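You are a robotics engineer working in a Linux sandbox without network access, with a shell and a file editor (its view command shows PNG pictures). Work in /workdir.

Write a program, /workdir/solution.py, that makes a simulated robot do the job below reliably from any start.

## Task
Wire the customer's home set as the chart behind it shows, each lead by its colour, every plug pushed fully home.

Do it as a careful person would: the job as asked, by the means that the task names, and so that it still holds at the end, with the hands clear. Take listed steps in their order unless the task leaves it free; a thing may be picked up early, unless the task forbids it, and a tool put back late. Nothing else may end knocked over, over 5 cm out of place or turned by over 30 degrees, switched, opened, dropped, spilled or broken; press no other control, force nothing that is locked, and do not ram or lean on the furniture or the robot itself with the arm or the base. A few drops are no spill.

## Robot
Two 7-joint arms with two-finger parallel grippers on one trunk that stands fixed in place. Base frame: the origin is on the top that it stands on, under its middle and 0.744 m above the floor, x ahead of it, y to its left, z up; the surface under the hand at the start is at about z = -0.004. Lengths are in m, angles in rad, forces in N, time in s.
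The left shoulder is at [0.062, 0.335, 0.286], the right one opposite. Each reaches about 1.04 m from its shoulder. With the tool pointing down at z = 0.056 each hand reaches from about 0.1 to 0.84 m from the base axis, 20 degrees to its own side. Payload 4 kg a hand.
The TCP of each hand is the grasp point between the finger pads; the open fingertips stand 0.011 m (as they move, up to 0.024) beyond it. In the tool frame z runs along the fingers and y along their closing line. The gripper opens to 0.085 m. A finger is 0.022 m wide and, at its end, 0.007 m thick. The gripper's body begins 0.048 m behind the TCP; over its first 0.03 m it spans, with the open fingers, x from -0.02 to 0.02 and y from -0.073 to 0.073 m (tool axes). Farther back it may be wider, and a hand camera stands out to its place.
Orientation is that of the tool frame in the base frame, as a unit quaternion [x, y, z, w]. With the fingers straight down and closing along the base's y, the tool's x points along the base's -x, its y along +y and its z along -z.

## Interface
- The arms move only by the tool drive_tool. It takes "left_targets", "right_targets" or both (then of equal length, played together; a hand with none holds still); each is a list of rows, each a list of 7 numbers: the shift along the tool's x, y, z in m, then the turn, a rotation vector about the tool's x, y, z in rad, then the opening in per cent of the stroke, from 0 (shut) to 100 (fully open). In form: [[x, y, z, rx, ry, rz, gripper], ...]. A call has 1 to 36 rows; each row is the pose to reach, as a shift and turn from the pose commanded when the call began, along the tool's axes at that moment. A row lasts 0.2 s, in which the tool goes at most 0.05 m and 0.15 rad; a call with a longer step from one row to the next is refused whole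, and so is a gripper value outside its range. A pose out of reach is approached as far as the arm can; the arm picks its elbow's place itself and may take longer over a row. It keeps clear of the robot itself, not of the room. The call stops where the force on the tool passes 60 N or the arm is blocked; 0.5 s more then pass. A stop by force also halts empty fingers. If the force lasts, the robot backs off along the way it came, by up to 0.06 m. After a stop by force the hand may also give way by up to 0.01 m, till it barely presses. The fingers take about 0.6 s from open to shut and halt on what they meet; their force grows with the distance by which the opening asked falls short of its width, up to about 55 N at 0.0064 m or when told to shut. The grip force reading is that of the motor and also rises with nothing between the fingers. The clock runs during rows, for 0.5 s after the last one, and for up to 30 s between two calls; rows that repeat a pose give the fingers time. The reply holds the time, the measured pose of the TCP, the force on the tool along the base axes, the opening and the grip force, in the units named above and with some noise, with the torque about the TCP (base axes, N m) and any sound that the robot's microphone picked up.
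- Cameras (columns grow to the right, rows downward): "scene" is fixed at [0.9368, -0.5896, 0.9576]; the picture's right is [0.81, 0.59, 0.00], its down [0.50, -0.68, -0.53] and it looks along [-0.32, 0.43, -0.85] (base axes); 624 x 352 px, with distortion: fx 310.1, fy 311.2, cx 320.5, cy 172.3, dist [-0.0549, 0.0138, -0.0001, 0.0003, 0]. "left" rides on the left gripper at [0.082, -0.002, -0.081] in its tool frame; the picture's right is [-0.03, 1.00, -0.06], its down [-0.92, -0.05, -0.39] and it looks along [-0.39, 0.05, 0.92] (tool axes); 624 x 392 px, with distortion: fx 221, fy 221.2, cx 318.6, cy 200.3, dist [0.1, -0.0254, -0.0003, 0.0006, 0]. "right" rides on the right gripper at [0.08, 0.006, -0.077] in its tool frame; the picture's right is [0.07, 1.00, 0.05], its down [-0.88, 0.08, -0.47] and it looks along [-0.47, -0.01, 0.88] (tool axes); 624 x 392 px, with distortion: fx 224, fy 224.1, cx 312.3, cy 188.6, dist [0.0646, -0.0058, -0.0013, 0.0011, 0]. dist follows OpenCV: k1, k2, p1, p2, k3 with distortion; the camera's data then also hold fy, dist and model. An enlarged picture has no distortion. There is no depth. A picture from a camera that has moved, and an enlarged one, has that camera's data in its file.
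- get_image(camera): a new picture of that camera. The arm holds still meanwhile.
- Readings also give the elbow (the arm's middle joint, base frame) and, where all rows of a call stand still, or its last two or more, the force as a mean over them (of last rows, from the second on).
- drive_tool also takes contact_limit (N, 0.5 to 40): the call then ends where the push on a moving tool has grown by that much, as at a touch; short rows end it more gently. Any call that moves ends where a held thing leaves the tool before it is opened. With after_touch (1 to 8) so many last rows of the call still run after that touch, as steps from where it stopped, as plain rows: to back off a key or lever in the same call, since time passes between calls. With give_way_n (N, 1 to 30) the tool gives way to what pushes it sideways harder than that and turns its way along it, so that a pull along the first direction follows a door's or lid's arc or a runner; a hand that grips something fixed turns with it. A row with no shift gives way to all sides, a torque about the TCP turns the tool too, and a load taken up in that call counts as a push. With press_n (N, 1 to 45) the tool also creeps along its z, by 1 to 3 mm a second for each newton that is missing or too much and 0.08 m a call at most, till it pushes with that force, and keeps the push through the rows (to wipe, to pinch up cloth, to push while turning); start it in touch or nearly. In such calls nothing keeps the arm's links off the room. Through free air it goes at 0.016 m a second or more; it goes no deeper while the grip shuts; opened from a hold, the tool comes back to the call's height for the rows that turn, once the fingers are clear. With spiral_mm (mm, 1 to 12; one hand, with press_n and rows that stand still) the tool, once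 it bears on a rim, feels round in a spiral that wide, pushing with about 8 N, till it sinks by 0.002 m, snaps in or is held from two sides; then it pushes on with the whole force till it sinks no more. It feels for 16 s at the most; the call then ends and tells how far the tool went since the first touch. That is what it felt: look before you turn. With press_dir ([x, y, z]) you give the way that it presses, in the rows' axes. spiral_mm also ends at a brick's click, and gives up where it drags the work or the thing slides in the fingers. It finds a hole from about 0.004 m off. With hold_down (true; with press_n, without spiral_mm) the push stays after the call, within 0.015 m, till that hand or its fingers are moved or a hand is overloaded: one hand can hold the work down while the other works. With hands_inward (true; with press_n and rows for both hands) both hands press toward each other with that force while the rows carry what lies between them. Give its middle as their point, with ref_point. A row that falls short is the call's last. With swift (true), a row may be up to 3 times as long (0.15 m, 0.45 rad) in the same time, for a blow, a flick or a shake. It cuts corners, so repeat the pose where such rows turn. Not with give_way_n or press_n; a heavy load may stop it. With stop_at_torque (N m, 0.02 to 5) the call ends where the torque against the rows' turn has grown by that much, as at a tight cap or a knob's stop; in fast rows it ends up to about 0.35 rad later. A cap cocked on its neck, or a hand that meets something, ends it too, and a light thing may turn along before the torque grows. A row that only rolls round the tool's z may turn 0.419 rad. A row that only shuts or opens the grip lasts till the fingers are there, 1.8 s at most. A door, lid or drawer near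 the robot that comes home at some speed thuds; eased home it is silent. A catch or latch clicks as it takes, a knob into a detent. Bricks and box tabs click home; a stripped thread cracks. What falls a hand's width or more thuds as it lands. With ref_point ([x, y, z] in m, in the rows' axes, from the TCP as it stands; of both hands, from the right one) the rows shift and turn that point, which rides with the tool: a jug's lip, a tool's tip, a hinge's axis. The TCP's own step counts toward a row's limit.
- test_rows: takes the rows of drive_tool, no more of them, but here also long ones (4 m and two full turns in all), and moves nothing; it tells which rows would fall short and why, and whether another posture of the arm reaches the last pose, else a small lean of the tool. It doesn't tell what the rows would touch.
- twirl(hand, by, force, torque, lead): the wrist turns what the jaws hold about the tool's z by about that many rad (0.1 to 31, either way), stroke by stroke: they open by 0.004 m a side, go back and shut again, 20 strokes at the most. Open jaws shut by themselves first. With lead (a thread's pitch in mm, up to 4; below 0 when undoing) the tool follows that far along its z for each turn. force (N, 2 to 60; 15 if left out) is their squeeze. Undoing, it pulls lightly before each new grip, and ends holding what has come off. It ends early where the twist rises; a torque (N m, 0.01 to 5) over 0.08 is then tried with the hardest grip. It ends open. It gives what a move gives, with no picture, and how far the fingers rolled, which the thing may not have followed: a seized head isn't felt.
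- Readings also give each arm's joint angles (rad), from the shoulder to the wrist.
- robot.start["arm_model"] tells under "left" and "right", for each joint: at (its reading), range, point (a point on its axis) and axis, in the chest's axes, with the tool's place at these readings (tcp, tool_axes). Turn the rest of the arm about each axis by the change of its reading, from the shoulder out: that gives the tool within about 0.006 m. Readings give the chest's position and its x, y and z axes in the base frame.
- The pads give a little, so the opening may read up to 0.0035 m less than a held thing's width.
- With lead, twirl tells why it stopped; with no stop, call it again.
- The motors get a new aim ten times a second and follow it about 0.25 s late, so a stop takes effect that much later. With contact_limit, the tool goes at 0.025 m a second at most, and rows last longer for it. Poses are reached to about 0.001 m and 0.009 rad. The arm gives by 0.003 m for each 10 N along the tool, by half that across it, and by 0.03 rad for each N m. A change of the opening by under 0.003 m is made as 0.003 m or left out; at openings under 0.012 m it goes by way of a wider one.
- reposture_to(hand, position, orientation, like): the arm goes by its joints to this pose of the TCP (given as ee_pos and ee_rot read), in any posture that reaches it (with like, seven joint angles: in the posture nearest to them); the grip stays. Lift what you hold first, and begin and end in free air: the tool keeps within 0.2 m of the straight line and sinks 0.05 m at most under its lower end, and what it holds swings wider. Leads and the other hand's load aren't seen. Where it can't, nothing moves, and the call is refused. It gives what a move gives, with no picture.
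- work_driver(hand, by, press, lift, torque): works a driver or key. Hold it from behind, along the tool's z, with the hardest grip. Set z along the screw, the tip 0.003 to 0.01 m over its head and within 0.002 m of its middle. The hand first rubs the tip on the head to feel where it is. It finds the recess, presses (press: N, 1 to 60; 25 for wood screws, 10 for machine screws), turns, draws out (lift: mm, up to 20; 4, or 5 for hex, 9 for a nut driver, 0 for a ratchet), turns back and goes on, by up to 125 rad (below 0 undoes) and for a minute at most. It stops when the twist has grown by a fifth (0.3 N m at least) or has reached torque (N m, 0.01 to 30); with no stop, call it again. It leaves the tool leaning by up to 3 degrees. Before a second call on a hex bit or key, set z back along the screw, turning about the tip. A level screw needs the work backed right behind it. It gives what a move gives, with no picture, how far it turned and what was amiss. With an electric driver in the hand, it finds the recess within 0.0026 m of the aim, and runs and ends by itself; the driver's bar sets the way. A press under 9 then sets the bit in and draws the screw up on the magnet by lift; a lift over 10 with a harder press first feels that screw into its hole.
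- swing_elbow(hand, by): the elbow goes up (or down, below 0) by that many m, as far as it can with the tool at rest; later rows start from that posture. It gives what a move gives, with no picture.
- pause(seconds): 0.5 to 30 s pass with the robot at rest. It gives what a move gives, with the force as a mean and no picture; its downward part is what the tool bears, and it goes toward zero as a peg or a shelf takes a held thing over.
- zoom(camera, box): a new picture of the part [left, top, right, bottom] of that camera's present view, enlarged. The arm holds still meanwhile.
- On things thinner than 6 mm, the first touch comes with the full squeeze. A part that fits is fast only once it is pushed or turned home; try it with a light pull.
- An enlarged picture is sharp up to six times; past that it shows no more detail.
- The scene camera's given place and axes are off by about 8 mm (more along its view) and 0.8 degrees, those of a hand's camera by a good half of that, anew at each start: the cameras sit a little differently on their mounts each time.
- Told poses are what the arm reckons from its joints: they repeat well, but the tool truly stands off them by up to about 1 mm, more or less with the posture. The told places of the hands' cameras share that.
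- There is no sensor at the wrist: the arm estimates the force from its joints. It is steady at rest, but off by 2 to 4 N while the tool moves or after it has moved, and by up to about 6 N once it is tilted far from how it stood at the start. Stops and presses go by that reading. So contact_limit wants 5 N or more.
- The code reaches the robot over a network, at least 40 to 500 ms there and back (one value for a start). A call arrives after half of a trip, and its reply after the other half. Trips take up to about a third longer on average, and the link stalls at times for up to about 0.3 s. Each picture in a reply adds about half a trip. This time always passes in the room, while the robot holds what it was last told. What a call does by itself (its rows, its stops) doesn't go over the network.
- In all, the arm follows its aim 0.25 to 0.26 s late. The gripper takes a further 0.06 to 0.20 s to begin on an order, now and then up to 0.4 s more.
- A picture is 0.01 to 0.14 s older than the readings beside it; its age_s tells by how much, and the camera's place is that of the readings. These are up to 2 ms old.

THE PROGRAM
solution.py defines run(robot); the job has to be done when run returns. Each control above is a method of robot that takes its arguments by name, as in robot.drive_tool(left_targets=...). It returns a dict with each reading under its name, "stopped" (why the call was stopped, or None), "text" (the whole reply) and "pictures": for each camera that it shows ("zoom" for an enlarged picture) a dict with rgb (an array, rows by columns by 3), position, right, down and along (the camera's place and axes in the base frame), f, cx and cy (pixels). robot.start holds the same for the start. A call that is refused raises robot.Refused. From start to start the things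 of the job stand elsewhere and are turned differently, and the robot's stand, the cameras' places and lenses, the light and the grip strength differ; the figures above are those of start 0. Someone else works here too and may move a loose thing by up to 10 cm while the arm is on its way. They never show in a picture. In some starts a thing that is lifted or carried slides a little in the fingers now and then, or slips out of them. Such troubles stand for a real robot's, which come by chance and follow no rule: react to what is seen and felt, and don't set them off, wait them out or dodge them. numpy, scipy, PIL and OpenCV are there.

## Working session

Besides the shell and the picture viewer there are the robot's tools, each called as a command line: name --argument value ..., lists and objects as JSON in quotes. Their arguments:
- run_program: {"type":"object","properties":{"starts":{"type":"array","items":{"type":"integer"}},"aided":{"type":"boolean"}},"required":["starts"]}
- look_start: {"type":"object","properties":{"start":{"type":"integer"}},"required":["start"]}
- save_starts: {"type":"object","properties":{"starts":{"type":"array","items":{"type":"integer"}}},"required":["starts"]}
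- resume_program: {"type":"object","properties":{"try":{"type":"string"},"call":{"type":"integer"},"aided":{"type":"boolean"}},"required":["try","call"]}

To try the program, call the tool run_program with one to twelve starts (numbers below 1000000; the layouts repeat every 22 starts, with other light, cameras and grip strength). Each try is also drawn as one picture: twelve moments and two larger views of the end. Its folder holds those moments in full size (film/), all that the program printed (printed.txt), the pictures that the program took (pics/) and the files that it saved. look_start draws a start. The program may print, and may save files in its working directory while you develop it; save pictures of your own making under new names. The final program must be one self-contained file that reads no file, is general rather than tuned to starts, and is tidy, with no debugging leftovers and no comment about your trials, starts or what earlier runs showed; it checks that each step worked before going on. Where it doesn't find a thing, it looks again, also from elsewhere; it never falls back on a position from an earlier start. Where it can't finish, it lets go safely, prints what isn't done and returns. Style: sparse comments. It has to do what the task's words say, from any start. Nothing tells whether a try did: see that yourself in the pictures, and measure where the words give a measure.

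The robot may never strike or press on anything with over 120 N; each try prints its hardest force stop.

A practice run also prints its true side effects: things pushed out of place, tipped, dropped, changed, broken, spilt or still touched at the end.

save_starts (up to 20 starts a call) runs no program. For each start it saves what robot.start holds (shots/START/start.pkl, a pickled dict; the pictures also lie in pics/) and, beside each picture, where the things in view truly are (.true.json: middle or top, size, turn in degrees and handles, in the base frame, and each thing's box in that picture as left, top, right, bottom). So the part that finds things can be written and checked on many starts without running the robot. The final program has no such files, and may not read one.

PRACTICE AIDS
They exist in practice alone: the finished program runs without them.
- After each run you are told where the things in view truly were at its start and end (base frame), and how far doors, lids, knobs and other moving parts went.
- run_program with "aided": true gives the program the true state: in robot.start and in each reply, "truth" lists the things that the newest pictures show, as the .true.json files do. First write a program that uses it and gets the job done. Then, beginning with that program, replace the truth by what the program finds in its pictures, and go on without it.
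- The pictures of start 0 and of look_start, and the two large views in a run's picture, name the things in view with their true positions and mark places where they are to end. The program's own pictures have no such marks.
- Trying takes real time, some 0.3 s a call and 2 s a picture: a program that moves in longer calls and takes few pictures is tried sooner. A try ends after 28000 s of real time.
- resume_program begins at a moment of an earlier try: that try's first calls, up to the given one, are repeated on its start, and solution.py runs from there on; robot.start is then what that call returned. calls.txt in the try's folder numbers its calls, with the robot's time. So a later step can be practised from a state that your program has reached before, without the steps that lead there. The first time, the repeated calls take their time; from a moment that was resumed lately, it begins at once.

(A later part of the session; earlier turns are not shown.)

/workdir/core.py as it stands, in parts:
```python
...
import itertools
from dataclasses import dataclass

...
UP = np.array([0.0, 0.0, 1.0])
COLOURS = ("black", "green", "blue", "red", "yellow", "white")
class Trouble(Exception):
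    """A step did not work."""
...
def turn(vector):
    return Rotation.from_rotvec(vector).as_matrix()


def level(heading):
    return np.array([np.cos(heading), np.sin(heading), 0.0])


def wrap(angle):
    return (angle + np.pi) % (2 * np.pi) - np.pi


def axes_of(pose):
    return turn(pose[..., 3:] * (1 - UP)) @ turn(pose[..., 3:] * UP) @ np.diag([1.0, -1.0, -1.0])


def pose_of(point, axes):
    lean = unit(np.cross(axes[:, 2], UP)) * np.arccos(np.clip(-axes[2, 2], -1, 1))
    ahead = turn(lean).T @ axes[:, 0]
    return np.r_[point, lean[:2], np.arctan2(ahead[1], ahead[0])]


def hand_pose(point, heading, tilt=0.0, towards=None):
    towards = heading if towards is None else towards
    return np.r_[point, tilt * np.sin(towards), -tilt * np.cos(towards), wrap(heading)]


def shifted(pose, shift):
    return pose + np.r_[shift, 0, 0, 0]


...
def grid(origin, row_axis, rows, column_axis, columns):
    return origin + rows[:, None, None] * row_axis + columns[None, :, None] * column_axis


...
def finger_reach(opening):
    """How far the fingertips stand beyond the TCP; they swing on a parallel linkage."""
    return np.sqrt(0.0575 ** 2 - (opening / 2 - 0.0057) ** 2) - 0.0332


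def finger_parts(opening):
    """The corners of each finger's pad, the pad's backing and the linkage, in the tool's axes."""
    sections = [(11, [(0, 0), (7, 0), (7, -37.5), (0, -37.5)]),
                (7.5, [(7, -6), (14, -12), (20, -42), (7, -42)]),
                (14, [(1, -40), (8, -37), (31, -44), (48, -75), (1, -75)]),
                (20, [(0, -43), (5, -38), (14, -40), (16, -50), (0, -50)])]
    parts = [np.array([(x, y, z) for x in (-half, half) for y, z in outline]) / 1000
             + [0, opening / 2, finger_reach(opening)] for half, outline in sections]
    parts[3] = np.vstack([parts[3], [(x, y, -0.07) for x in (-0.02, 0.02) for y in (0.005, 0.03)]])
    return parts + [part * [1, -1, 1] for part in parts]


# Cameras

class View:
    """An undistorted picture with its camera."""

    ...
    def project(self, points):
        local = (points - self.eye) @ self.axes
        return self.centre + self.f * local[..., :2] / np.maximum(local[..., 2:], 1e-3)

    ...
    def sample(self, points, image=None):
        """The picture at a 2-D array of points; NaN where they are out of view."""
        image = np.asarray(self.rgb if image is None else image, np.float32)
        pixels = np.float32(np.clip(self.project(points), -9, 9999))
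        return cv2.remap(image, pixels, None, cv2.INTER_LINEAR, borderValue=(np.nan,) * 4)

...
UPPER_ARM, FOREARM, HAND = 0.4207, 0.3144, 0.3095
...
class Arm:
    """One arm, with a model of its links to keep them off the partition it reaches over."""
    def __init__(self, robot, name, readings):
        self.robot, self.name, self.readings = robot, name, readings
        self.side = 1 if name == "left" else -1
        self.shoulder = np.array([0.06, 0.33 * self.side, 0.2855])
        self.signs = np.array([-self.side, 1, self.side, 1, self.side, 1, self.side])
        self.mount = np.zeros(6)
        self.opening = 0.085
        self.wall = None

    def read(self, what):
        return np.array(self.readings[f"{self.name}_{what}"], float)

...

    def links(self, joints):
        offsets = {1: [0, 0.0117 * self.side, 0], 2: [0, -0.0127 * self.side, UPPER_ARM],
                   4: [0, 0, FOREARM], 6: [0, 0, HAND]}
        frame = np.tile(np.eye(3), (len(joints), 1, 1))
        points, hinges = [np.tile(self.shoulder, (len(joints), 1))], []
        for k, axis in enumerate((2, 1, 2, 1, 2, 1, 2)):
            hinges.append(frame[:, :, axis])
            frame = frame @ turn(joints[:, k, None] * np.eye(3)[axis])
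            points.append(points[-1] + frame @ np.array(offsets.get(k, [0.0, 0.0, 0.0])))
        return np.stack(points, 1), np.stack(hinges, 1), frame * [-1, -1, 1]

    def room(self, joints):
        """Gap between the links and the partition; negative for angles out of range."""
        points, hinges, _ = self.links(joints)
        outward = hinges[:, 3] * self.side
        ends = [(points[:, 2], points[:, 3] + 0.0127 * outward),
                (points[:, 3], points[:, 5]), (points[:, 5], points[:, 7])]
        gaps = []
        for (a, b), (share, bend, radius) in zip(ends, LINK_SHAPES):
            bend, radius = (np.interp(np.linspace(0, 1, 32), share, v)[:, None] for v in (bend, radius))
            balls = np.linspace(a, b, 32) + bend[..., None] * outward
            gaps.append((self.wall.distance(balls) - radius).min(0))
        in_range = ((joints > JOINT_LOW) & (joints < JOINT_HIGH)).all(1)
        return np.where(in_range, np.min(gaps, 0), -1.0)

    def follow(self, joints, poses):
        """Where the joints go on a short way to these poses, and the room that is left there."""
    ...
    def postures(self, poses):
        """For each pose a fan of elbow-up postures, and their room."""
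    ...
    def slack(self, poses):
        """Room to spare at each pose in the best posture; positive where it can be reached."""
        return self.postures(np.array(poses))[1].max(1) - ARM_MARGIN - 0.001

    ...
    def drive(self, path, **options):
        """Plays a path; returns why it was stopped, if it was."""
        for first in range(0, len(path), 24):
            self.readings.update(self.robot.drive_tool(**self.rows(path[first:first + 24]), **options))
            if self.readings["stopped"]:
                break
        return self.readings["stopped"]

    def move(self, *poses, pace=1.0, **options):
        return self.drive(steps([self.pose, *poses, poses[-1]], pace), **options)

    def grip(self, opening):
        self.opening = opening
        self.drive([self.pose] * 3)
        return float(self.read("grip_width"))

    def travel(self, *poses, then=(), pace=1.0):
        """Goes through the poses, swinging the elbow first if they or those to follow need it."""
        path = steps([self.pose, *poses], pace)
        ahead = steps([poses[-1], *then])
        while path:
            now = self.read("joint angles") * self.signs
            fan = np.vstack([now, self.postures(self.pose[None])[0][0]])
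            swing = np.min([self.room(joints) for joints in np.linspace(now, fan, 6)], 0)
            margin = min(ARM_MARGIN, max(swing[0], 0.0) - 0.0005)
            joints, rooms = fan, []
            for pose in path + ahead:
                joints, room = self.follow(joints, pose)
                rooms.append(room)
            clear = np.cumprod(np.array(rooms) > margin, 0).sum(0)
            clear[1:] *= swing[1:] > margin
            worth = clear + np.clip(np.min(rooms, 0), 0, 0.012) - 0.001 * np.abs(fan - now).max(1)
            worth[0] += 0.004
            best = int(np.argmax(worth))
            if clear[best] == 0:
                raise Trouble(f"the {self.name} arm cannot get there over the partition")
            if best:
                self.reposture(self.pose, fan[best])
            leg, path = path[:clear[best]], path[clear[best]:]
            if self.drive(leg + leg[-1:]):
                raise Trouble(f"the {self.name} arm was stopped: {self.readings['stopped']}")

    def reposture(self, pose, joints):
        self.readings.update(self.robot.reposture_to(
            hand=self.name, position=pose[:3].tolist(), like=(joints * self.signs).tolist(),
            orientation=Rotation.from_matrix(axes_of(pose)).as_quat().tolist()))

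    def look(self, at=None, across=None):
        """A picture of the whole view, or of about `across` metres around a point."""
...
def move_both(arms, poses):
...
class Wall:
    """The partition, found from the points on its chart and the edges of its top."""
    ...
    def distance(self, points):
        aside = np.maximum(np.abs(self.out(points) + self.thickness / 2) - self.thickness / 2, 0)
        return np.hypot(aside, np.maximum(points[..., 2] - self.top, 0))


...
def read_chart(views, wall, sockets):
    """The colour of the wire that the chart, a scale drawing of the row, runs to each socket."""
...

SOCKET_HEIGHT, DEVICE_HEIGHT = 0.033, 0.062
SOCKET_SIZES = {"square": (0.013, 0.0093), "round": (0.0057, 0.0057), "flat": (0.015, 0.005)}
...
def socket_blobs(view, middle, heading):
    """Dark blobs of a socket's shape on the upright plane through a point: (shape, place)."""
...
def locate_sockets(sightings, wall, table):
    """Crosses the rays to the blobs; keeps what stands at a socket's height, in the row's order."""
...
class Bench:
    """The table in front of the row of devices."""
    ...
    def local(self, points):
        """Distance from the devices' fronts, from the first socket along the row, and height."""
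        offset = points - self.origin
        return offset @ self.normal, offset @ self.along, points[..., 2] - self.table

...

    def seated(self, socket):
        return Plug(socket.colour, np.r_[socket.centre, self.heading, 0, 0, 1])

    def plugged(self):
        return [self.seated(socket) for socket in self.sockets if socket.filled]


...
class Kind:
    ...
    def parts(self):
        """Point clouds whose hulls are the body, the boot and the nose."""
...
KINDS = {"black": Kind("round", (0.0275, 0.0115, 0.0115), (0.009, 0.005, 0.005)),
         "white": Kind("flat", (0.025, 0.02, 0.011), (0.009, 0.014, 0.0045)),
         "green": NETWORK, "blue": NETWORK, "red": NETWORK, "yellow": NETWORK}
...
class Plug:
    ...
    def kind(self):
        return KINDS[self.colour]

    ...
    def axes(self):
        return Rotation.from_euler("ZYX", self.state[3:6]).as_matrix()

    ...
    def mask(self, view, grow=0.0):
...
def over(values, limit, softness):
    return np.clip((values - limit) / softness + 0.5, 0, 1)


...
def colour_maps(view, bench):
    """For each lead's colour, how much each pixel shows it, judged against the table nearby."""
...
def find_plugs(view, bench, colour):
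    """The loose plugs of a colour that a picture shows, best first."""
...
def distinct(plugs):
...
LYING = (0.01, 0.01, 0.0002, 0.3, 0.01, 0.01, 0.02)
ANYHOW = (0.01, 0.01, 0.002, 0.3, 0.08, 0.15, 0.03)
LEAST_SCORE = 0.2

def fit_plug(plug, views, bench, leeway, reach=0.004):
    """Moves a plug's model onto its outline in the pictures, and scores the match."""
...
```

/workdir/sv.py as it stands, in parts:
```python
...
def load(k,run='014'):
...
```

```bash
cd /workdir && python3 - <<'E'
import re
def sub(f,a,b):
    s=open(f).read(); assert a in s,(f,a); open(f,'w').write(s.replace(a,b))
sub('src/e_socket.py','SOCKET_HEIGHT, DEVICE_HEIGHT = 0.033, 0.062','SOCKET_HEIGHT, DEVICE_HEIGHT = 0.033, 0.058\nAERIAL_SETBACK, AERIAL_HEIGHT = 0.06, 0.2')
sub('src/e_socket.py','''    def seated(self, socket):''','''    def clears(self, poses):
        """Whether the hand stays off the devices in these poses."""
        poses = np.array(poses)
        out, along, height = self.local(poses[:, None, :3] + HAND_POINTS @ axes_of(poses).swapaxes(1, 2))
        inside = (out < 0.002) & (height < DEVICE_HEIGHT) | (out < -AERIAL_SETBACK) & (height < AERIAL_HEIGHT)
        return ~(inside | (along < -0.2)).any(1)

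    def seated(self, socket):''')
sub('src/a_base.py','''    return parts + [part * [1, -1, 1] for part in parts]
''','''    return parts + [part * [1, -1, 1] for part in parts]


HAND_PARTS = finger_parts(0.03) + [list(itertools.product((-0.04, 0.11), (-0.06, 0.06), (-0.07, -0.2)))]
HAND_POINTS = np.vstack([np.linspace(a, b, 13) for part in HAND_PARTS
                         for a, b in itertools.combinations(part, 2) if a[0] == b[0]])
''')
sub('src/c_arm.py','''                self.reposture(self.pose, fan[best])
''','''                self.swing_elbow(now, fan[best])
''')
sub('src/c_arm.py','''    def reposture(self, pose, joints):''','''    def swing_elbow(self, now, goal):
        """Changes posture in steps small enough for the hand to stay where it is."""
        pose = self.pose
        stray = np.linalg.norm(self.links((now + goal)[None] / 2)[0][0, 7] - pose[:3])
        for joints in np.linspace(now, goal, 2 + int(np.sqrt(stray / 0.006)))[1:]:
            self.reposture(pose, self.follow(joints[None], pose)[0][0])

    def reposture(self, pose, joints):''')
sub('src/c_arm.py','''            gaps.append((self.wall.distance(balls) - radius).min(0))''','''            gaps.append((self.wall.distance(balls) - radius).min(0) if self.wall else np.ones(len(joints)))''')
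sub('src/f_plug.py','LEAST_SCORE = 0.2','LEAST_SCORE = 0.4')
E
cat > src/g_grasp.py <<'E'
# Grasps

CABLE = 0.004


class Relief:
    """How high the other leads lie around a plug, and where its own cable runs."""

    PIXEL = 0.0005

    def __init__(self, bench, plug, views, others):
        span = np.arange(-0.09, 0.09, self.PIXEL)
        plan = grid(np.r_[plug.middle[:2], bench.table], np.eye(3)[1], span, np.eye(3)[0], span)
        self.corner, self.table = plan[0, 0, :2], bench.table
        levels, unknown, seen = np.arange(CABLE / 2, 0.036, CABLE), 63, []
        for view in views:
            maps = colour_maps(view, bench)
            code = np.uint8(sum(~(maps[colour] < 0.5) << bit for bit, colour in enumerate(COLOURS)))
            code[plug.mask(view, 0.001)] = unknown
            seen.append([cv2.remap(code, np.float32(view.project(plan + z * UP)), None,
                                   cv2.INTER_NEAREST, borderValue=unknown) for z in levels])
        agreed = np.bitwise_and.reduce(seen) * ((np.array(seen) != unknown).sum(0) > 1)
        support = ndimage.gaussian_filter(np.float32(agreed > 0), (0, 8, 8))
        agreed *= support >= ndimage.maximum_filter1d(support, 7, 0)
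        tops = np.float32(levels + CABLE / 2)[:, None, None]
        self.heights = ndimage.grey_opening((tops * (agreed > 0)).max(0), 3)
        self.own = (tops * (agreed >> COLOURS.index(plug.colour) & 1)).max(0)
        for other in others:
            for part in map(other.place, other.kind.parts()):
                hull = cv2.convexHull(np.int32(np.round((part[:, :2] - self.corner) / self.PIXEL)))
                cover = cv2.fillConvexPoly(np.zeros_like(self.heights), hull, part[:, 2].max() - bench.table)
                self.heights = np.maximum(self.heights, cover)
        self.padded = ndimage.grey_dilation(self.heights, 5)

    def at(self, layer, points):
        cells = np.round((points[..., :2] - self.corner) / self.PIXEL).astype(int).clip(0, len(layer) - 1)
        return layer[cells[..., 1], cells[..., 0]]

    def cable(self, plug):
        """Points along the first stretch of the plug's cable, with its heading there."""
        shown = ndimage.gaussian_filter(np.float32(self.own > 0), 2)
        point, heading, run = plug.place([plug.kind.body[0] + plug.kind.boot, 0, 0]), plug.heading, []
        for _ in range(11):
            trials = heading + np.linspace(-0.5, 0.5, 21)
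            ahead = point + np.linspace(0.003, 0.008, 6)[:, None, None] * [level(h) for h in trials]
            support = self.at(shown, ahead).mean(0)
            heading = trials[np.argmax(support - 0.1 * np.abs(trials - heading))]
            point = point + 0.005 * level(heading)
            if support.max() > 0.6 and self.at(self.own, point):
                run.append((np.r_[point[:2], self.table + self.at(self.own, point) - CABLE / 2], heading))
        return run


@dataclass
class Grasp:
    pose: np.ndarray
    plug: Plug
    width: float
    opening: float
    square: bool  # square on the body's rear, as plugging in needs it
    cost: float = 0.0

    def hand_for(self, goal):
        swing = goal.axes @ self.plug.axes.T
        point = goal.state[:3] + swing @ (self.pose[:3] - self.plug.state[:3])
        return pose_of(point, swing @ axes_of(self.pose))

    def plug_at(self, pose):
        swing = axes_of(pose) @ axes_of(self.pose).T
        point = pose[:3] + swing @ (self.plug.state[:3] - self.pose[:3])
        angles = Rotation.from_matrix(swing @ self.plug.axes).as_euler("ZYX")
        return Plug(self.plug.colour, np.r_[point, angles, self.plug.state[6]])


def grasp_sites(plug, relief):
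    """Where the fingers could close: point, heading, width, least depth of grip, square, cost."""
    length, width, _ = plug.kind.body
    least = 0.001 if plug.kind.socket == "round" else -0.002
    for behind, cost in ((-0.006, 0), (-0.003, 0.05), (-0.009, 0.1), (0.001, 0.3),
                         (-0.015, 0.1), (-0.023, 0.2), (-0.031, 0.5), (0.005, 0.6)):
        for askew in (0, -0.3, 0.3, -0.6, 0.6):
            yield (plug.place([length + behind, 0, 0]), plug.heading + askew, width, least,
                   not askew and -0.01 < behind < 0.002, cost + abs(askew))
    for point, heading in relief.cable(plug):
        yield point, heading, CABLE, 0.0005, False, 0.6 + 5 * np.linalg.norm(point - plug.middle)


def possible_grasps(plug, relief, whim):
    """Grasps from above, each as deep as what lies around allows."""
    pitch, roll = np.reshape(np.meshgrid((-0.2, 0, 0.09, 0.16, 0.21, 0.26, 0.35, 0.45, 0.55, 0.68),
                                         (0, -0.13, 0.13, -0.27, 0.27)), (2, -1))
    solid = plug.place(np.vstack([np.linspace(part, part[::-1] * [1, 0, 0] + part * [0, 1, 1], 8).reshape(-1, 3)
                                  for part in plug.kind.parts()]))
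    for point, heading, width, least, square, cost in grasp_sites(plug, relief):
        if abs(wrap(heading)) > 2.1:
            heading, square = heading + np.pi, False
        tools = Rotation.from_euler("ZXY", np.c_[0 * roll + heading, roll, -pitch]).as_matrix() * [1, -1, -1]
        near = (solid - point) @ turn(heading * UP)
        half = np.abs(near[np.abs(near[:, 0]) < 0.0125, 1]).max(initial=width / 2)
        cost += whim()
        for play, risk in ((0.003, 0), (0.0016, 0.15)):
            ys = np.r_[np.linspace(half + 0.0015, half + play + 0.007, 7), half + play + np.r_[0.01, 0.014, 0.017]]
            zs = np.r_[np.zeros(7), -0.008, -0.012, -0.027]
            tips = np.array([(x, side * y, z) for x in np.linspace(-0.011, 0.011, 13)
                             for y, z in zip(ys, zs) for side in (-1, 1)]) @ tools.swapaxes(1, 2)
            drop = np.minimum(point[2] + tips[..., 2].min(1) - relief.table - 0.0007, 0.0055)
            ends = point - (drop / tools[:, 2, 2])[:, None] * tools[:, :, 2]
            tips += ends[:, None]
            lift, safe_lift = (np.maximum(relief.at(layer, tips) + relief.table - tips[..., 2], 0).max(1)
                               for layer in (relief.heights, relief.padded))
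            spare = drop + (0.009 if width == CABLE else 0.005) * np.abs(np.sin(pitch))
            spare -= width / 2 * np.abs(roll) + least
            shallow = np.maximum(np.array([lift, safe_lift]) - spare + min(width / 4, 0.003), 0) / 0.004
            costs = cost + risk + shallow[0] ** 2 + np.minimum(shallow[1], 1.5) * 0.4 + 30 * lift
            costs += 1.5 * np.abs(roll) + 0.6 * np.abs(pitch - 0.1)
            points = ends - finger_reach(width) * tools[:, :, 2]
            points[:, 2] += np.clip(np.where(safe_lift < 0.005, safe_lift, lift) + 0.0005, 0, np.maximum(spare, 0))
            for i in np.flatnonzero(costs < 8):
                yield Grasp(pose_of(points[i], tools[i]), plug, width, 2 * (half + play),
                            square and not roll[i] and abs(pitch[i]) < 0.4, costs[i])


E
cat > src/h_job.py <<'E'
# The job

class Job:
    def __init__(self, robot):
        self.readings = dict(robot.start)
        self.arms = [Arm(robot, name, self.readings) for name in ("left", "right")]
        self.wall = self.bench = None
        self.setbacks = []
        self.chance = np.random.default_rng(0)

    def orient(self):
        """Looks about from above the partition to calibrate the cameras and find the set."""
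        arms, lanes = self.arms, (0.15, -0.37)
        move_both(arms, [hand_pose([*a.pose[:2], max(0.425, a.pose[2])], a.pose[5]) for a in arms])
        move_both(arms, [hand_pose([*a.pose[:2], 0.5], a.pose[5], tilt, 0.0)
                         for a, tilt in zip(arms, (0.35, 0.21))])
        for arm, y in zip(arms, lanes):
            pose = hand_pose([0.44, y, 0.49], 0, 0.25)
            arm.reposture(pose, arm.postures(pose[None])[0][0, 7])
        views = [[arm.look()] for arm in arms]
        for x, dy, z, heading, tilt in ((0.4, 0.03, 0.48, -0.7, 0.2), (0.48, 0.05, 0.47, -1.35, 0.15),
                                        (0.58, 0.02, 0.45, -1.0, 0.25), (0.57, 0, 0.45, 0, 0.2),
                                        (0.58, -0.02, 0.45, 1.0, 0.25), (0.5, -0.04, 0.47, 1.4, 0.15)):
            move_both(arms, [hand_pose([x, y + dy, z], heading, tilt, 0.0) for y in lanes])
            for arm, seen in zip(arms, views):
                seen.append(arm.look())
        (arms[0].mount, left), (arms[1].mount, right) = map(calibrate, views)
        cloud = np.vstack([left, right])
        self.wall = arms[0].wall = arms[1].wall = Wall(cloud, views[0] + views[1])
        move_both(arms, [hand_pose([0.52, 0.42 * arm.side, 0.5], 0, 0.25) for arm in arms])
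        for arm in arms:
            arm.travel(self.rest_pose(arm, 0.13, 0.47), self.rest_pose(arm))
        return cloud, views[0] + views[1]

    def rest_pose(self, arm, out=0.2, z=0.3):
        along = (0.42 * arm.side - self.wall.point(out, 0, 0)[1]) / self.wall.along[1]
        return hand_pose(self.wall.point(out, along, z), 0, 0.3)

    def make_way(self, arm):
        other = self.arms[arm is self.arms[0]]
        if np.linalg.norm(other.pose - self.rest_pose(other)) > 0.05:
            other.travel(self.rest_pose(other))

    def vantage(self, arm, point, spread=(np.zeros(3),)):
        """Poses near a point, as far out and as upright as the arm manages."""
        for back in np.arange(0, 0.2, 0.015):
            for tilt in (0.05, 0.17, 0.3, 0.42):
                poses = [hand_pose(point - back * self.wall.normal + shift, self.wall.heading, tilt)
                         for shift in spread]
                if arm.slack(poses).min() > 0.002 and (not self.bench or self.bench.clears(poses).all()):
                    return poses
        raise Trouble(f"the {arm.name} arm cannot look there")

    def map_sockets(self, cloud, chart_views):
        wall = self.wall
        out = wall.out(cloud)
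        table = np.median(cloud[(out > 0.27) & (out < 0.55) & (np.abs(cloud[:, 2]) < 0.04), 2]) - 0.007
        tops = cloud[(out > 0.12) & (out < 0.3) & (np.abs(cloud[:, 2] - table - DEVICE_HEIGHT) < 0.012)]
        middle = np.mean(np.percentile(tops @ wall.along, [1, 99]))
        front, sightings = 0.257, {arm: [] for arm in self.arms}
        for offset, height in ((0, 0.115), (0.028, 0.1), (0.014, 0.13)):
            for arm in self.arms:
                self.make_way(arm)
                for along in middle + offset - arm.side * np.arange(-0.42, 0.43, 0.056):
                    if arm.serves(wall.point(front, along, 0), 0.05):
                        arm.travel(*self.vantage(arm, wall.point(front + 0.078, along, table + height)))
                        face = wall.point(front, along, table + SOCKET_HEIGHT)
                        view = arm.look(face, 0.24)
                        sightings[arm] += [(view, *blob) for blob in socket_blobs(view, face, wall.heading)]
            sockets = locate_sockets(sum(sightings.values(), []), wall, table)
            if sockets:
                table = np.median([socket.centre[2] for socket in sockets]) - SOCKET_HEIGHT
                front = np.median([wall.out(socket.centre) for socket in sockets])
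            if sorted(s.shape for s in sockets) == sorted(2 * [kind.socket for kind in KINDS.values()]):
                break
        else:
            raise Trouble(f"found {len(sockets)} sockets, which do not match the leads")
        for socket, colour in zip(sockets, read_chart(chart_views, wall, sockets)):
            socket.colour = colour
        for arm in self.arms:
            own = locate_sockets(sightings[arm], wall, table)
            arm.sockets = {socket: next(s.centre for s in own + [socket]
                                        if np.linalg.norm(s.centre - socket.centre) < 0.004)
                           for socket in sockets if arm.serves(socket.centre)}
        self.bench = Bench(wall, table, sockets)

    def open_sockets(self, colour=None):
        return [s for s in self.bench.sockets if not s.filled and colour in (None, s.colour)]

    def doubt(self, plug):
        return sum(colour == plug.colour and np.linalg.norm(place - plug.middle) < 0.012
                   for colour, place in self.setbacks)

    def survey(self):
        """Pairs the loose plugs with the open sockets of their colour."""
        bench, seen = self.bench, []
        colours = {socket.colour for socket in self.open_sockets()}
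        stations = np.linspace(0.02, bench.length, 4) + self.chance.uniform(-0.04, 0.04)
        for arm in sorted(self.arms, key=lambda arm: arm.pose[2]):
            for along in stations[::arm.side]:
                if bench.point(0.08, along)[1] * arm.side > 0:
                    self.make_way(arm)
                    arm.opening = 0.085
                    arm.travel(*self.vantage(arm, bench.point(0.09, along, 0.25)))
                    view = arm.look(bench.point(0.13, along), 0.48)
                    seen.append((view, [plug for c in colours for plug in find_plugs(view, bench, c)]))
        self.overviews = [view for view, _ in seen]
        plugs = sorted(distinct(sum((found for _, found in seen), [])),
                       key=lambda plug: 0.05 * self.doubt(plug) - plug.score)
        pairs = []
        for colour in colours:
            sockets = self.open_sockets(colour)
            loose = [plug for plug in plugs if plug.colour == colour][:len(sockets)]
            apart = [[((plug.middle - s.centre) @ bench.along) ** 2 for plug in loose] for s in sockets]
            pairs += [(loose[j], sockets[i]) for i, j in zip(*linear_sum_assignment(apart))]
        return pairs

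    def burial(self, socket, plug):
        """How badly a lead from this socket would cover a loose plug; over 1 it bars the fingers."""
        out, along, _ = self.bench.local(plug.place([0.02, 0, 0]))
        aside = abs(along - self.bench.local(socket.centre)[1])
        return over(0.028, aside, 0.02) * np.interp(out, (0.07, 0.11, 0.25), (1.6, 0.5, 0.2))

    def choose(self, pairs):
        def covered(plug, socket):
            return [0] + [self.burial(socket, other) for other, _ in pairs if other is not plug]

        def cost(pair):
            plug, socket = pair
            crowd = sum(np.linalg.norm(other.middle - plug.middle) < 0.03 for other, _ in pairs)
            return (sum(covered(plug, socket)) + 0.5 * crowd + 0.7 * self.doubt(plug) - plug.score
                    + 0.2 * len(self.open_sockets(plug.colour)) - 4 * self.bench.local(plug.middle)[0])

        plug, socket = min(pairs, key=cost)
        return plug, socket, max(covered(plug, socket)) < 1

    def inspect(self, arm, plug):
        """Looks at a plug from three sides and fits its pose."""
        bench = self.bench
        out, along, _ = bench.local(plug.middle)
        spread = [-0.035 * bench.along, 0.035 * bench.along, 0.05 * bench.normal]
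        views = []
        for pose in self.vantage(arm, bench.point(max(out - 0.08, 0.005), along, 0.11), spread):
            arm.travel(pose)
            views.append(arm.look(plug.place([0.03, 0, 0]), 0.2))
        found = [fit_plug(guess, views, bench, ANYHOW) for guess in [plug] + find_plugs(views[2], bench, plug.colour)
                 if np.linalg.norm(guess.middle - plug.middle) < 0.012]
        plug = max(found, key=lambda plug: plug.score)
        if plug.score < LEAST_SCORE:
            raise Trouble("it is not where it seemed to be")
        return plug, views

    def seat(self, arm, socket, gap=0.0):
        """The plug as it sits `gap` short of home, by this arm's own sight of the socket."""
        centre = arm.sockets[socket] + gap * self.bench.normal
        return Plug(socket.colour, np.r_[centre, self.bench.heading, 0, 0, 1])

    def can_insert(self, arm, grasps, socket):
        if socket not in arm.sockets:
            return np.zeros(len(grasps), bool)
        before, home = ([g.hand_for(self.seat(arm, socket, gap)) for g in grasps] for gap in (LEAD_IN, 0))
        return (arm.slack(before) > 0) & self.bench.clears(home)

    def handiness(self, arm, plugs, socket):
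        """Room the arm has at these plugs; over 0.5 if it can take them straight to the socket."""
        usual, stretched = ([hand_pose(p.place([0.018 - back, 0, 0.02]), p.heading if back == 0 else 0, tilt) for p in plugs]
                            for back, tilt in ((0, 0.21), (0.015, 0.5)))
        direct = self.can_insert(arm, [Grasp(usual[0], plugs[0], 0, 0, True)], socket) & (arm.slack(usual) > 0)
        return np.where([arm.serves(p.middle) for p in plugs], direct + arm.slack(stretched).clip(-0.2), -2)

    def plan_grasp(self, arm, plug, relief, socket):
        """The best grasp within reach; a square one only if it can go on to the socket."""
        doubt = self.doubt(plug)
        grasps = list(possible_grasps(plug, relief, lambda: self.chance.uniform(0, 0.8 * min(doubt, 3))))
        grasps = ([g for g in grasps if g.square and socket]
                  + [replace(g, square=False, cost=g.cost + 1 / (1 + doubt)) for g in grasps])
        grasps.sort(key=lambda grasp: grasp.cost)
        for first in range(0, len(grasps), 60):
            batch = grasps[first:first + 60]
            poses = [grasp.pose for grasp in batch]
            for grasp in itertools.compress(batch, (arm.slack(poses) > 0) & self.bench.clears(poses)):
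                if not grasp.square or self.can_insert(arm, [grasp], socket)[0]:
                    return grasp
        raise Trouble("the fingers cannot get at it")

    def resting_place(self, arm, grasp, socket):
        """A free spot for the plug from which it is easier to plug in."""
        bench, plug = self.bench, grasp.plug
        alongs = bench.local(plug.middle)[1] + np.arange(-0.15, 0.16, 0.015)
        swing = wrap(bench.heading - plug.heading)
        area = grid(0, np.eye(3)[0], np.linspace(-0.014, 0.045, 20), np.eye(3)[1], np.linspace(-0.024, 0.024, 17))
        shown = [(view, sum(colour_maps(view, bench).values())) for view in self.overviews]
        options = []
        for turned in (swing, swing / 2, 0):
            goals = [Plug(plug.colour, np.r_[bench.point(out, along)[:2], plug.state[2:] + [0, turned, 0, 0, 0]])
                     for out in np.arange(0.03, 0.16, 0.02) for along in alongs]
            poses = [grasp.hand_for(goal) for goal in goals]
            areas = np.array([goal.place(area).reshape(-1, 3) for goal in goals])
            clutter = np.nan_to_num(np.fmin.reduce([v.sample(areas, image) for v, image in shown]), nan=1).mean(1)
            handy = np.max([self.handiness(a, goals, socket) for a in self.arms], 0) > 0.5
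            possible = (arm.slack(poses) > 0) & bench.clears(poses)
            for i in np.flatnonzero(possible):
                goal = goals[i]
                cost = 8 * clutter[i] - handy[i] + abs(swing - turned)
                cost += 0.5 * sum(self.burial(s, goal) for s in bench.sockets if s is not socket)
                cost += np.linalg.norm(goal.middle - plug.middle) + 3 * np.linalg.norm(goal.middle - socket.centre)
                if arm.serves(goal.middle) and abs(grasp.pose[5] + turned) < 2.1:
                    options.append((cost, goal))
        if not options:
            raise Trouble("there is no better place for it")
        return min(options, key=lambda option: option[0])[1]

    def aloft(self, grasp, plug):
        """The hand's pose with the plug lifted over the others and clear of the devices."""
        out, _, height = self.bench.local(plug.state[:3])
        return shifted(grasp.hand_for(plug), max(LEAD_IN - out, 0) * self.bench.normal + (0.06 - height) * UP)

    def pick_up(self, arm, grasp, goal):
        plug = grasp.plug
        arm.opening = grasp.opening
        arm.travel(shifted(grasp.pose, 0.075 * UP), shifted(grasp.pose, 0.045 * UP), pace=0.7,
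                   then=[grasp.pose, self.aloft(grasp, plug), self.aloft(grasp, goal), grasp.hand_for(goal)])
        again = fit_plug(plug, [arm.look(plug.middle, 0.11)], self.bench, LYING, 0.002)
        shift = (again.middle - plug.middle) * (1 - UP)
        note("hover", score=again.score, shift=shift @ plug.axes, turn=again.heading - plug.heading)
        if again.score < LEAST_SCORE or np.linalg.norm(shift) > 0.002:
            raise Trouble("it has moved")
        arm.move(shifted(grasp.pose, 0.018 * UP), pace=0.3, contact_limit=6)
        arm.move(grasp.pose, pace=0.06, contact_limit=6)
        if self.readings["stopped"]:
            short = arm.pose[2] - grasp.pose[2]
            note("touch", short=short)
            if short > 0.004:
                raise Trouble("the fingers met something")
            arm.move(shifted(arm.pose, 0.0015 * UP))
        hand = arm.pose
        width = arm.grip(0)
        note("grip", width=width, wanted=grasp.width, off=arm.pose - grasp.pose)
        if not -0.003 < width - grasp.width < (0.0025 if grasp.square else 0.006):
            raise Trouble(f"the fingers closed to {width:.4f} m")
        if grasp.square:
            across = axes_of(arm.pose)[:, 1]
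            plug.state[3], plug.state[5] = np.arctan2(across[0], -across[1]), -across[2]
            plug.state[:3] += across * (across @ (arm.pose[:3] - plug.state[:3]))
        grasp.pose, grasp.width = arm.pose, width

    def carry(self, arm, grasp, goal):
        lifted = self.aloft(grasp, grasp.plug_at(arm.pose))
        arm.move(lifted + (arm.pose - lifted) * [0, 0, 0.6, 0, 0, 0], lifted, pace=0.3, contact_limit=15)
        self.check_hold(arm, grasp)
        arm.travel(self.aloft(grasp, goal), then=[grasp.hand_for(goal)], pace=0.5, contact_limit=15)
        arm.move(grasp.hand_for(goal), pace=0.12, contact_limit=6)

    def check_hold(self, arm, grasp):
        if arm.read("grip_width") < grasp.width - 0.002:
            raise Trouble("it slipped from the fingers")
        if self.readings["stopped"]:
            raise Trouble(self.readings["stopped"])

    def insert(self, arm, grasp, socket):
        normal = self.bench.normal

        def gap():
            return (grasp.plug_at(arm.pose).state[:3] - arm.sockets[socket]) @ normal

        def push():
            return arm.read("force") @ normal - idle

        def press(force):
            """The wrist gives under load, so the hand is swung about it to stay upright."""
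            give = 0.0006 * force
            arm.move(arm.pose + np.r_[-give * normal, give / HAND * self.bench.along], pace=0.05)

        arm.move(grasp.hand_for(self.seat(arm, socket, LEAD_IN)))
        idle = arm.read("force") @ normal
        arm.look(grasp.plug_at(arm.pose).state[:3], 0.08)
        note("before", plug=grasp.plug_at(arm.pose), socket=arm.sockets[socket])
        arm.move(grasp.hand_for(self.seat(arm, socket)), pace=0.05, contact_limit=10)
        snapped = "snap" in self.readings["text"]
        for _ in range(16):
            note("push", gap=gap(), force=push(), snapped=snapped)
            if snapped or push() > (14 if gap() > grasp.plug.kind.nose[0] - 0.002 else 52):
                break
            press(6)
            snapped = "snap" in self.readings["text"]
        if snapped:
            press(4)
            note("push", gap=gap(), force=push(), snapped=snapped)
        for _ in range(3):
            if push() > 3:
                press(-push())
        if not snapped:
            arm.move(grasp.hand_for(self.seat(arm, socket, LEAD_IN)), pace=0.1, contact_limit=8)
            note("back", gap=gap(), force=push())
            if gap() > 0.002:
                raise Trouble("it did not go home")
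        socket.filled = True

    def let_go(self, arm, grasp):
        if arm.opening == 0:
            arm.grip(max(float(arm.read("grip_width")), grasp.width) + 0.007)
        rise = max(self.bench.table + 0.115 - arm.pose[2], 0)
        arm.travel(shifted(arm.pose, rise * UP), pace=0.4)

    def attempt(self, plug, socket, free, others):
        arm = max(self.arms, key=lambda arm: self.handiness(arm, [plug], socket)[0])
        note("attempt", arm=arm.name, plug=plug, socket=self.bench.sockets.index(socket), free=free)
        self.make_way(arm)
        plug, views = self.inspect(arm, plug)
        others = [other for other in others if np.linalg.norm(other.middle - plug.middle) > 0.01]
        relief = Relief(self.bench, plug, views, others + self.bench.plugged())
        note("inspected", plug=plug, others=others + self.bench.plugged())
        grasp = self.plan_grasp(arm, plug, relief, socket if free else None)
        goal = self.seat(arm, socket, LEAD_IN) if grasp.square else self.resting_place(arm, grasp, socket)
        note("grasp", grasp=grasp, goal=goal)
        try:
            self.pick_up(arm, grasp, goal)
            arm.look(plug.state[:3], 0.08)
            note("held", plug=plug)
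            try:
                self.carry(arm, grasp, goal)
                if grasp.square:
                    self.check_hold(arm, grasp)
                    self.insert(arm, grasp, socket)
            except Trouble:
                height = self.bench.local(arm.pose[:3])[2] - self.bench.local(grasp.pose[:3])[2]
                arm.move(shifted(arm.pose, -height * UP), pace=0.12, contact_limit=6)
                raise
        finally:
            self.let_go(arm, grasp)
        if socket.filled:
            seen = fit_plug(self.seat(arm, socket), [arm.look(goal.state[:3], 0.1)], self.bench, LYING)
            note("seated", score=seen.score, off=(seen.state[:3] - arm.sockets[socket]) @ seen.axes)

    def wire(self):
        self.map_sockets(*self.orient())
        note("mapped", bench=self.bench, wall=self.wall, mounts={a.name: a.mount for a in self.arms}, sockets={a.name: list(a.sockets.values()) for a in self.arms})
        for _ in range(ROUNDS):
            if not self.open_sockets():
                break
            pairs = self.survey()
            note("survey", plugs=[p for p, _ in pairs], missing=len(self.open_sockets()) - len(pairs))
            if not pairs:
                continue
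            plug, socket, free = self.choose(pairs)
            try:
                self.attempt(plug, socket, free, [other for other, _ in pairs if other is not plug])
            except Trouble as trouble:
                note("trouble", why=str(trouble))
                self.setbacks.append((plug.colour, plug.middle))
        for arm in self.arms:
            self.make_way(arm)


LEAD_IN, ROUNDS = 0.018, 22


def run(robot):
    job = Job(robot)
    job.wire()
    print("open:", [s.colour for s in job.open_sockets()])
E
python3 - <<'E'
def sub(f,a,b):
    s=open(f).read(); assert a in s,(f,a); open(f,'w').write(s.replace(a,b))
sub('/workdir/src/a_base.py','import dataclass','import dataclass, replace')
sub('/workdir/src/c_arm.py','def travel(self, *poses, then=(), pace=1.0):','def travel(self, *poses, then=(), pace=1.0, **options):')
sub('/workdir/src/c_arm.py','if self.drive(leg + leg[-1:]):','if self.drive(leg + leg[-1:], **options):')
sub('/workdir/src/c_arm.py','''        self.wall = None
''','''        self.wall = None
        self.sockets = {}
''')
sub('/workdir/src/c_arm.py','''    def links(self, joints):''','''    def serves(self, point, extra=0.0):
        return point[1] * self.side > -0.12 - extra

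    def links(self, joints):''')
E
cat > devlog.py <<'E'


# ---- development wrapper
import pickle, traceback, time as _time
np.set_printoptions(precision=4, suppress=True, linewidth=200)
cv2.setNumThreads(1)
def _plain(v):
    if isinstance(v, (list, tuple)): return [_plain(x) for x in v]
    if isinstance(v, dict): return {k: _plain(x) for k, x in v.items()}
    if isinstance(v, (Plug, Grasp, Bench, Wall, Socket)): return {'__c': type(v).__name__, **_plain(vars(v))}
    return v
def note(what, **kw):
    pickle.dump(('note', what, dict(_plain(kw), cpu=_time.process_time())), _Rec.f); _Rec.f.flush()
class _Rec:
    def __init__(s, r):
        s.r = r; s.start = r.start; s.Refused = r.Refused; _Rec.f = open('log.pkl', 'wb'); s.n = 0; s.truth = None
        s.save('start', {}, r.start)
    def save(s, name, kw, rep):
        rep = dict(rep, n=s.n); rep['pictures'] = {k: dict(p, rgb=cv2.imencode('.jpg', p['rgb'], [cv2.IMWRITE_JPEG_QUALITY, 95, cv2.IMWRITE_JPEG_SAMPLING_FACTOR, cv2.IMWRITE_JPEG_SAMPLING_FACTOR_444])[1].tobytes()) for k, p in rep.get('pictures', {}).items()}
        pickle.dump((name, kw, rep), s.f); s.f.flush(); s.truth = rep.get('truth')
    def __getattr__(s, name):
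        def call(**kw):
            s.n += 1
            try: rep = getattr(s.r, name)(**kw)
            except s.Refused as e:
                s.save(name, kw, {'refused': str(e)}); raise
            s.save(name, kw, rep); return rep
        return call
_run = run
def run(robot):
    try: _run(_Rec(robot))
    except Exception as e: print('CRASH', repr(e), [(f.name, f.lineno) for f in traceback.extract_tb(e.__traceback__)[1:]])
E
./build.sh devlog.py
cat > t17.py <<'E'
# offline smoke test of the planner
from sv import *
from core import *
import time
core.note=lambda *a,**k:None
for k in (14,20):
    V,C,L=load(k); b=bench(k,V,C); j=Job.__new__(Job); j.wall=C['wall']; j.bench=b; j.setbacks=[]; j.chance=np.random.default_rng(0)
    j.arms=[Arm(None,n,L[0][2]) for n in('left','right')]; j.overviews=[v for v in V if v.kind=='mid']
    for s,c in zip(b.sockets,'green black green black red red yellow blue blue yellow white white'.split()): s.colour=c
    for a in j.arms: a.wall=j.wall; a.sockets={s:s.centre for s in b.sockets if a.serves(s.centre)}
    P=distinct([p for v in j.overviews for c in COLOURS for p in find_plugs(v,b,c)])
    for p in P:
        t=time.time(); s=j.open_sockets(p.colour)[0]; arm=max(j.arms,key=lambda a:j.handiness(a,[p],s)[0])
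        r=Relief(b,p,[v for v in V if v.kind in('mid','over')][:8],[o for o in P if o is not p]); t1=time.time()
        try: g=j.plan_grasp(arm,p,r,s)
        except Trouble as e: print(p.colour,e); continue
        t2=time.time(); goal=None if g.square else j.resting_place(arm,g,s)
        print(k,p.colour,round(p.score,2),arm.name,np.round(b.local(p.middle),3),g.square,round(g.cost,2),g.width,round(g.opening,4),((g.pose[:3]-p.state[:3])@p.axes).round(4),g.pose[3:].round(2),goal and np.round(b.local(goal.middle),3),np.round([t1-t,t2-t1,time.time()-t2],1))
E
python3 t17.py
```

```text
14 red 0.98 left [0.095 0.486 0.006] False 1.36 0.0143 0.0203 [ 0.0111 -0.      0.023 ] [ 0.13 -0.53  0.24] [0.083 0.381 0.006] [0.5 0.3 0.7]
14 red 0.97 right [0.029 0.41  0.006] True 0.01 0.0143 0.0203 [ 0.0196 -0.      0.0202] [-0.01 -0.09 -0.08] None [0.3 0.2 0. ]
14 green 0.96 right [0.076 0.172 0.006] True 0.01 0.0143 0.0203 [0.019  0.     0.0202] [ 0.05 -0.07  0.63] None [0.4 0.3 0. ]
14 white 0.93 left [0.137 0.748 0.005] False 1.91 0.02 0.0467 [0.0175 0.0032 0.0252] [ 0.06 -0.25  0.24] [0.063 0.658 0.005] [0.4 0.2 0.7]
14 green 0.91 right [0.025 0.238 0.006] True 0.01 0.0143 0.0203 [0.019  0.     0.0202] [ 0.02 -0.09  0.2 ] None [0.3 0.1 0. ]
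14 white 0.89 left [0.11  0.753 0.005] False 1.81 0.02 0.0442 [0.0005 0.001  0.0207] [ 0.02 -0.09  0.19] [0.063 0.663 0.005] [0.3 0.2 0.7]
14 black 0.89 right [0.091 0.016 0.006] False 1.49 0.0115 0.0175 [-0.0034 -0.      0.0221] [-0.08 -0.34 -0.24] [0.064 0.076 0.006] [0.4 0.2 0.7]
14 blue 0.87 right [0.049 0.32  0.006] False 1.93 0.004 0.0167 [ 0.0404 -0.0019  0.025 ] [ 0.24 -0.11  1.13] [0.044 0.44  0.006] [0.4 0.3 0.6]
14 yellow 0.85 left [0.032 0.554 0.006] True 0.09 0.0143 0.0204 [0.0214 0.     0.0208] [-0.04 -0.15 -0.25] None [0.3 0.3 0. ]
14 blue 0.84 right [0.078 0.279 0.006] True 0.07 0.0143 0.0203 [ 0.0169 -0.      0.0211] [ 0.2  -0.05  1.34] None [0.3 0.3 0. ]
14 yellow 0.84 left [0.062 0.579 0.006] True 0.04 0.0143 0.0203 [0.0183 0.     0.0208] [-0.04 -0.15 -0.27] None [0.3 0.3 0. ]
14 black 0.77 right [ 0.112 -0.005  0.006] False 2.27 0.004 0.01 [ 0.0587 -0.0003  0.0215] [-0.25 -0.37 -0.59] [0.044 0.085 0.006] [0.4 0.1 0.6]
black the fingers cannot get at it
14 black 0.51 right [0.112 0.006 0.006] False 1.95 0.004 0.0234 [0.0509 0.0052 0.0237] [-0.08 -0.44 -0.17] [0.119 0.058 0.006] [0.4 0.2 0.6]
black the fingers cannot get at it
20 white 0.97 left [0.12  0.679 0.006] True 1.39 0.02 0.0236 [ 0.0169 -0.      0.0266] [ 0.09 -0.25  0.34] None [0.5 0.2 0. ]
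20 white 0.95 left [0.091 0.69  0.006] False 1.51 0.02 0.0264 [-0.0079  0.      0.0207] [ 0.03 -0.08  0.4 ] [0.063 0.78  0.006] [0.4 0.1 0.6]
20 red 0.93 right [0.069 0.424 0.006] False 1.69 0.0143 0.0397 [ 0.0215 -0.0019  0.0207] [-0.04 -0.16 -0.24] [0.104 0.274 0.006] [0.4 0.3 0.7]
20 red 0.92 left [0.081 0.48  0.006] False 1.36 0.0143 0.0203 [ 0.0012 -0.      0.0246] [-0.1  -0.13 -0.66] [0.044 0.465 0.006] [0.4 0.3 0.6]
20 black 0.9 right [0.033 0.07  0.006] True 0.01 0.0115 0.0175 [ 0.0195 -0.      0.0206] [ 0.02 -0.09  0.19] None [0.4 0.2 0. ]
20 green 0.88 right [0.214 0.161 0.006] False 2.37 0.0143 0.0393 [-0.0141 -0.0073  0.0215] [ 0.16 -0.53  0.3 ] [0.124 0.041 0.006] [0.3 0.7 0.6]
20 black 0.86 right [ 0.023 -0.036  0.006] True 0.36 0.0115 0.0175 [0.0286 0.     0.0198] [0.   0.   0.42] None [0.3 0.2 0. ]
20 yellow 0.84 left [0.085 0.623 0.006] True 0.07 0.0143 0.0205 [0.0174 0.     0.0211] [-0.08 -0.19 -0.39] None [0.4 0.3 0. ]
20 blue 0.84 right [0.079 0.21  0.006] True 0.01 0.0143 0.0203 [ 0.0197 -0.0001  0.0202] [-0.06 -0.07 -0.72] None [0.4 0.3 0. ]
20 yellow 0.81 left [0.07  0.568 0.006] True 0.07 0.0143 0.0204 [ 0.0174 -0.      0.0211] [ 0.02 -0.21  0.07] None [0.3 0.3 0. ]
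20 blue 0.8 right [0.043 0.278 0.006] True 0.01 0.0143 0.0205 [0.0201 0.0001 0.0202] [-0.02 -0.09 -0.22] None [0.4 0.3 0. ]
20 green 0.77 right [0.223 0.217 0.006] False 1.55 0.0143 0.0203 [-0.0119 -0.      0.0208] [ 0.07 -0.68  0.1 ] [0.124 0.127 0.006] [0.4 0.4 0.6]
20 black 0.47 right [0.203 0.047 0.006] False 2.14 0.004 0.01 [0.059  0.037  0.0215] [-0.07 -0.34 -0.19] [0.079 0.118 0.006] [0.3 0.4 0.6]
20 black 0.42 right [0.055 0.419 0.006] False 2.81 0.0115 0.0345 [0.034  0.001  0.0206] [-0.02 -0.09 -0.25] [0.056 0.281 0.006] [0.4 0.1 0.5]
```

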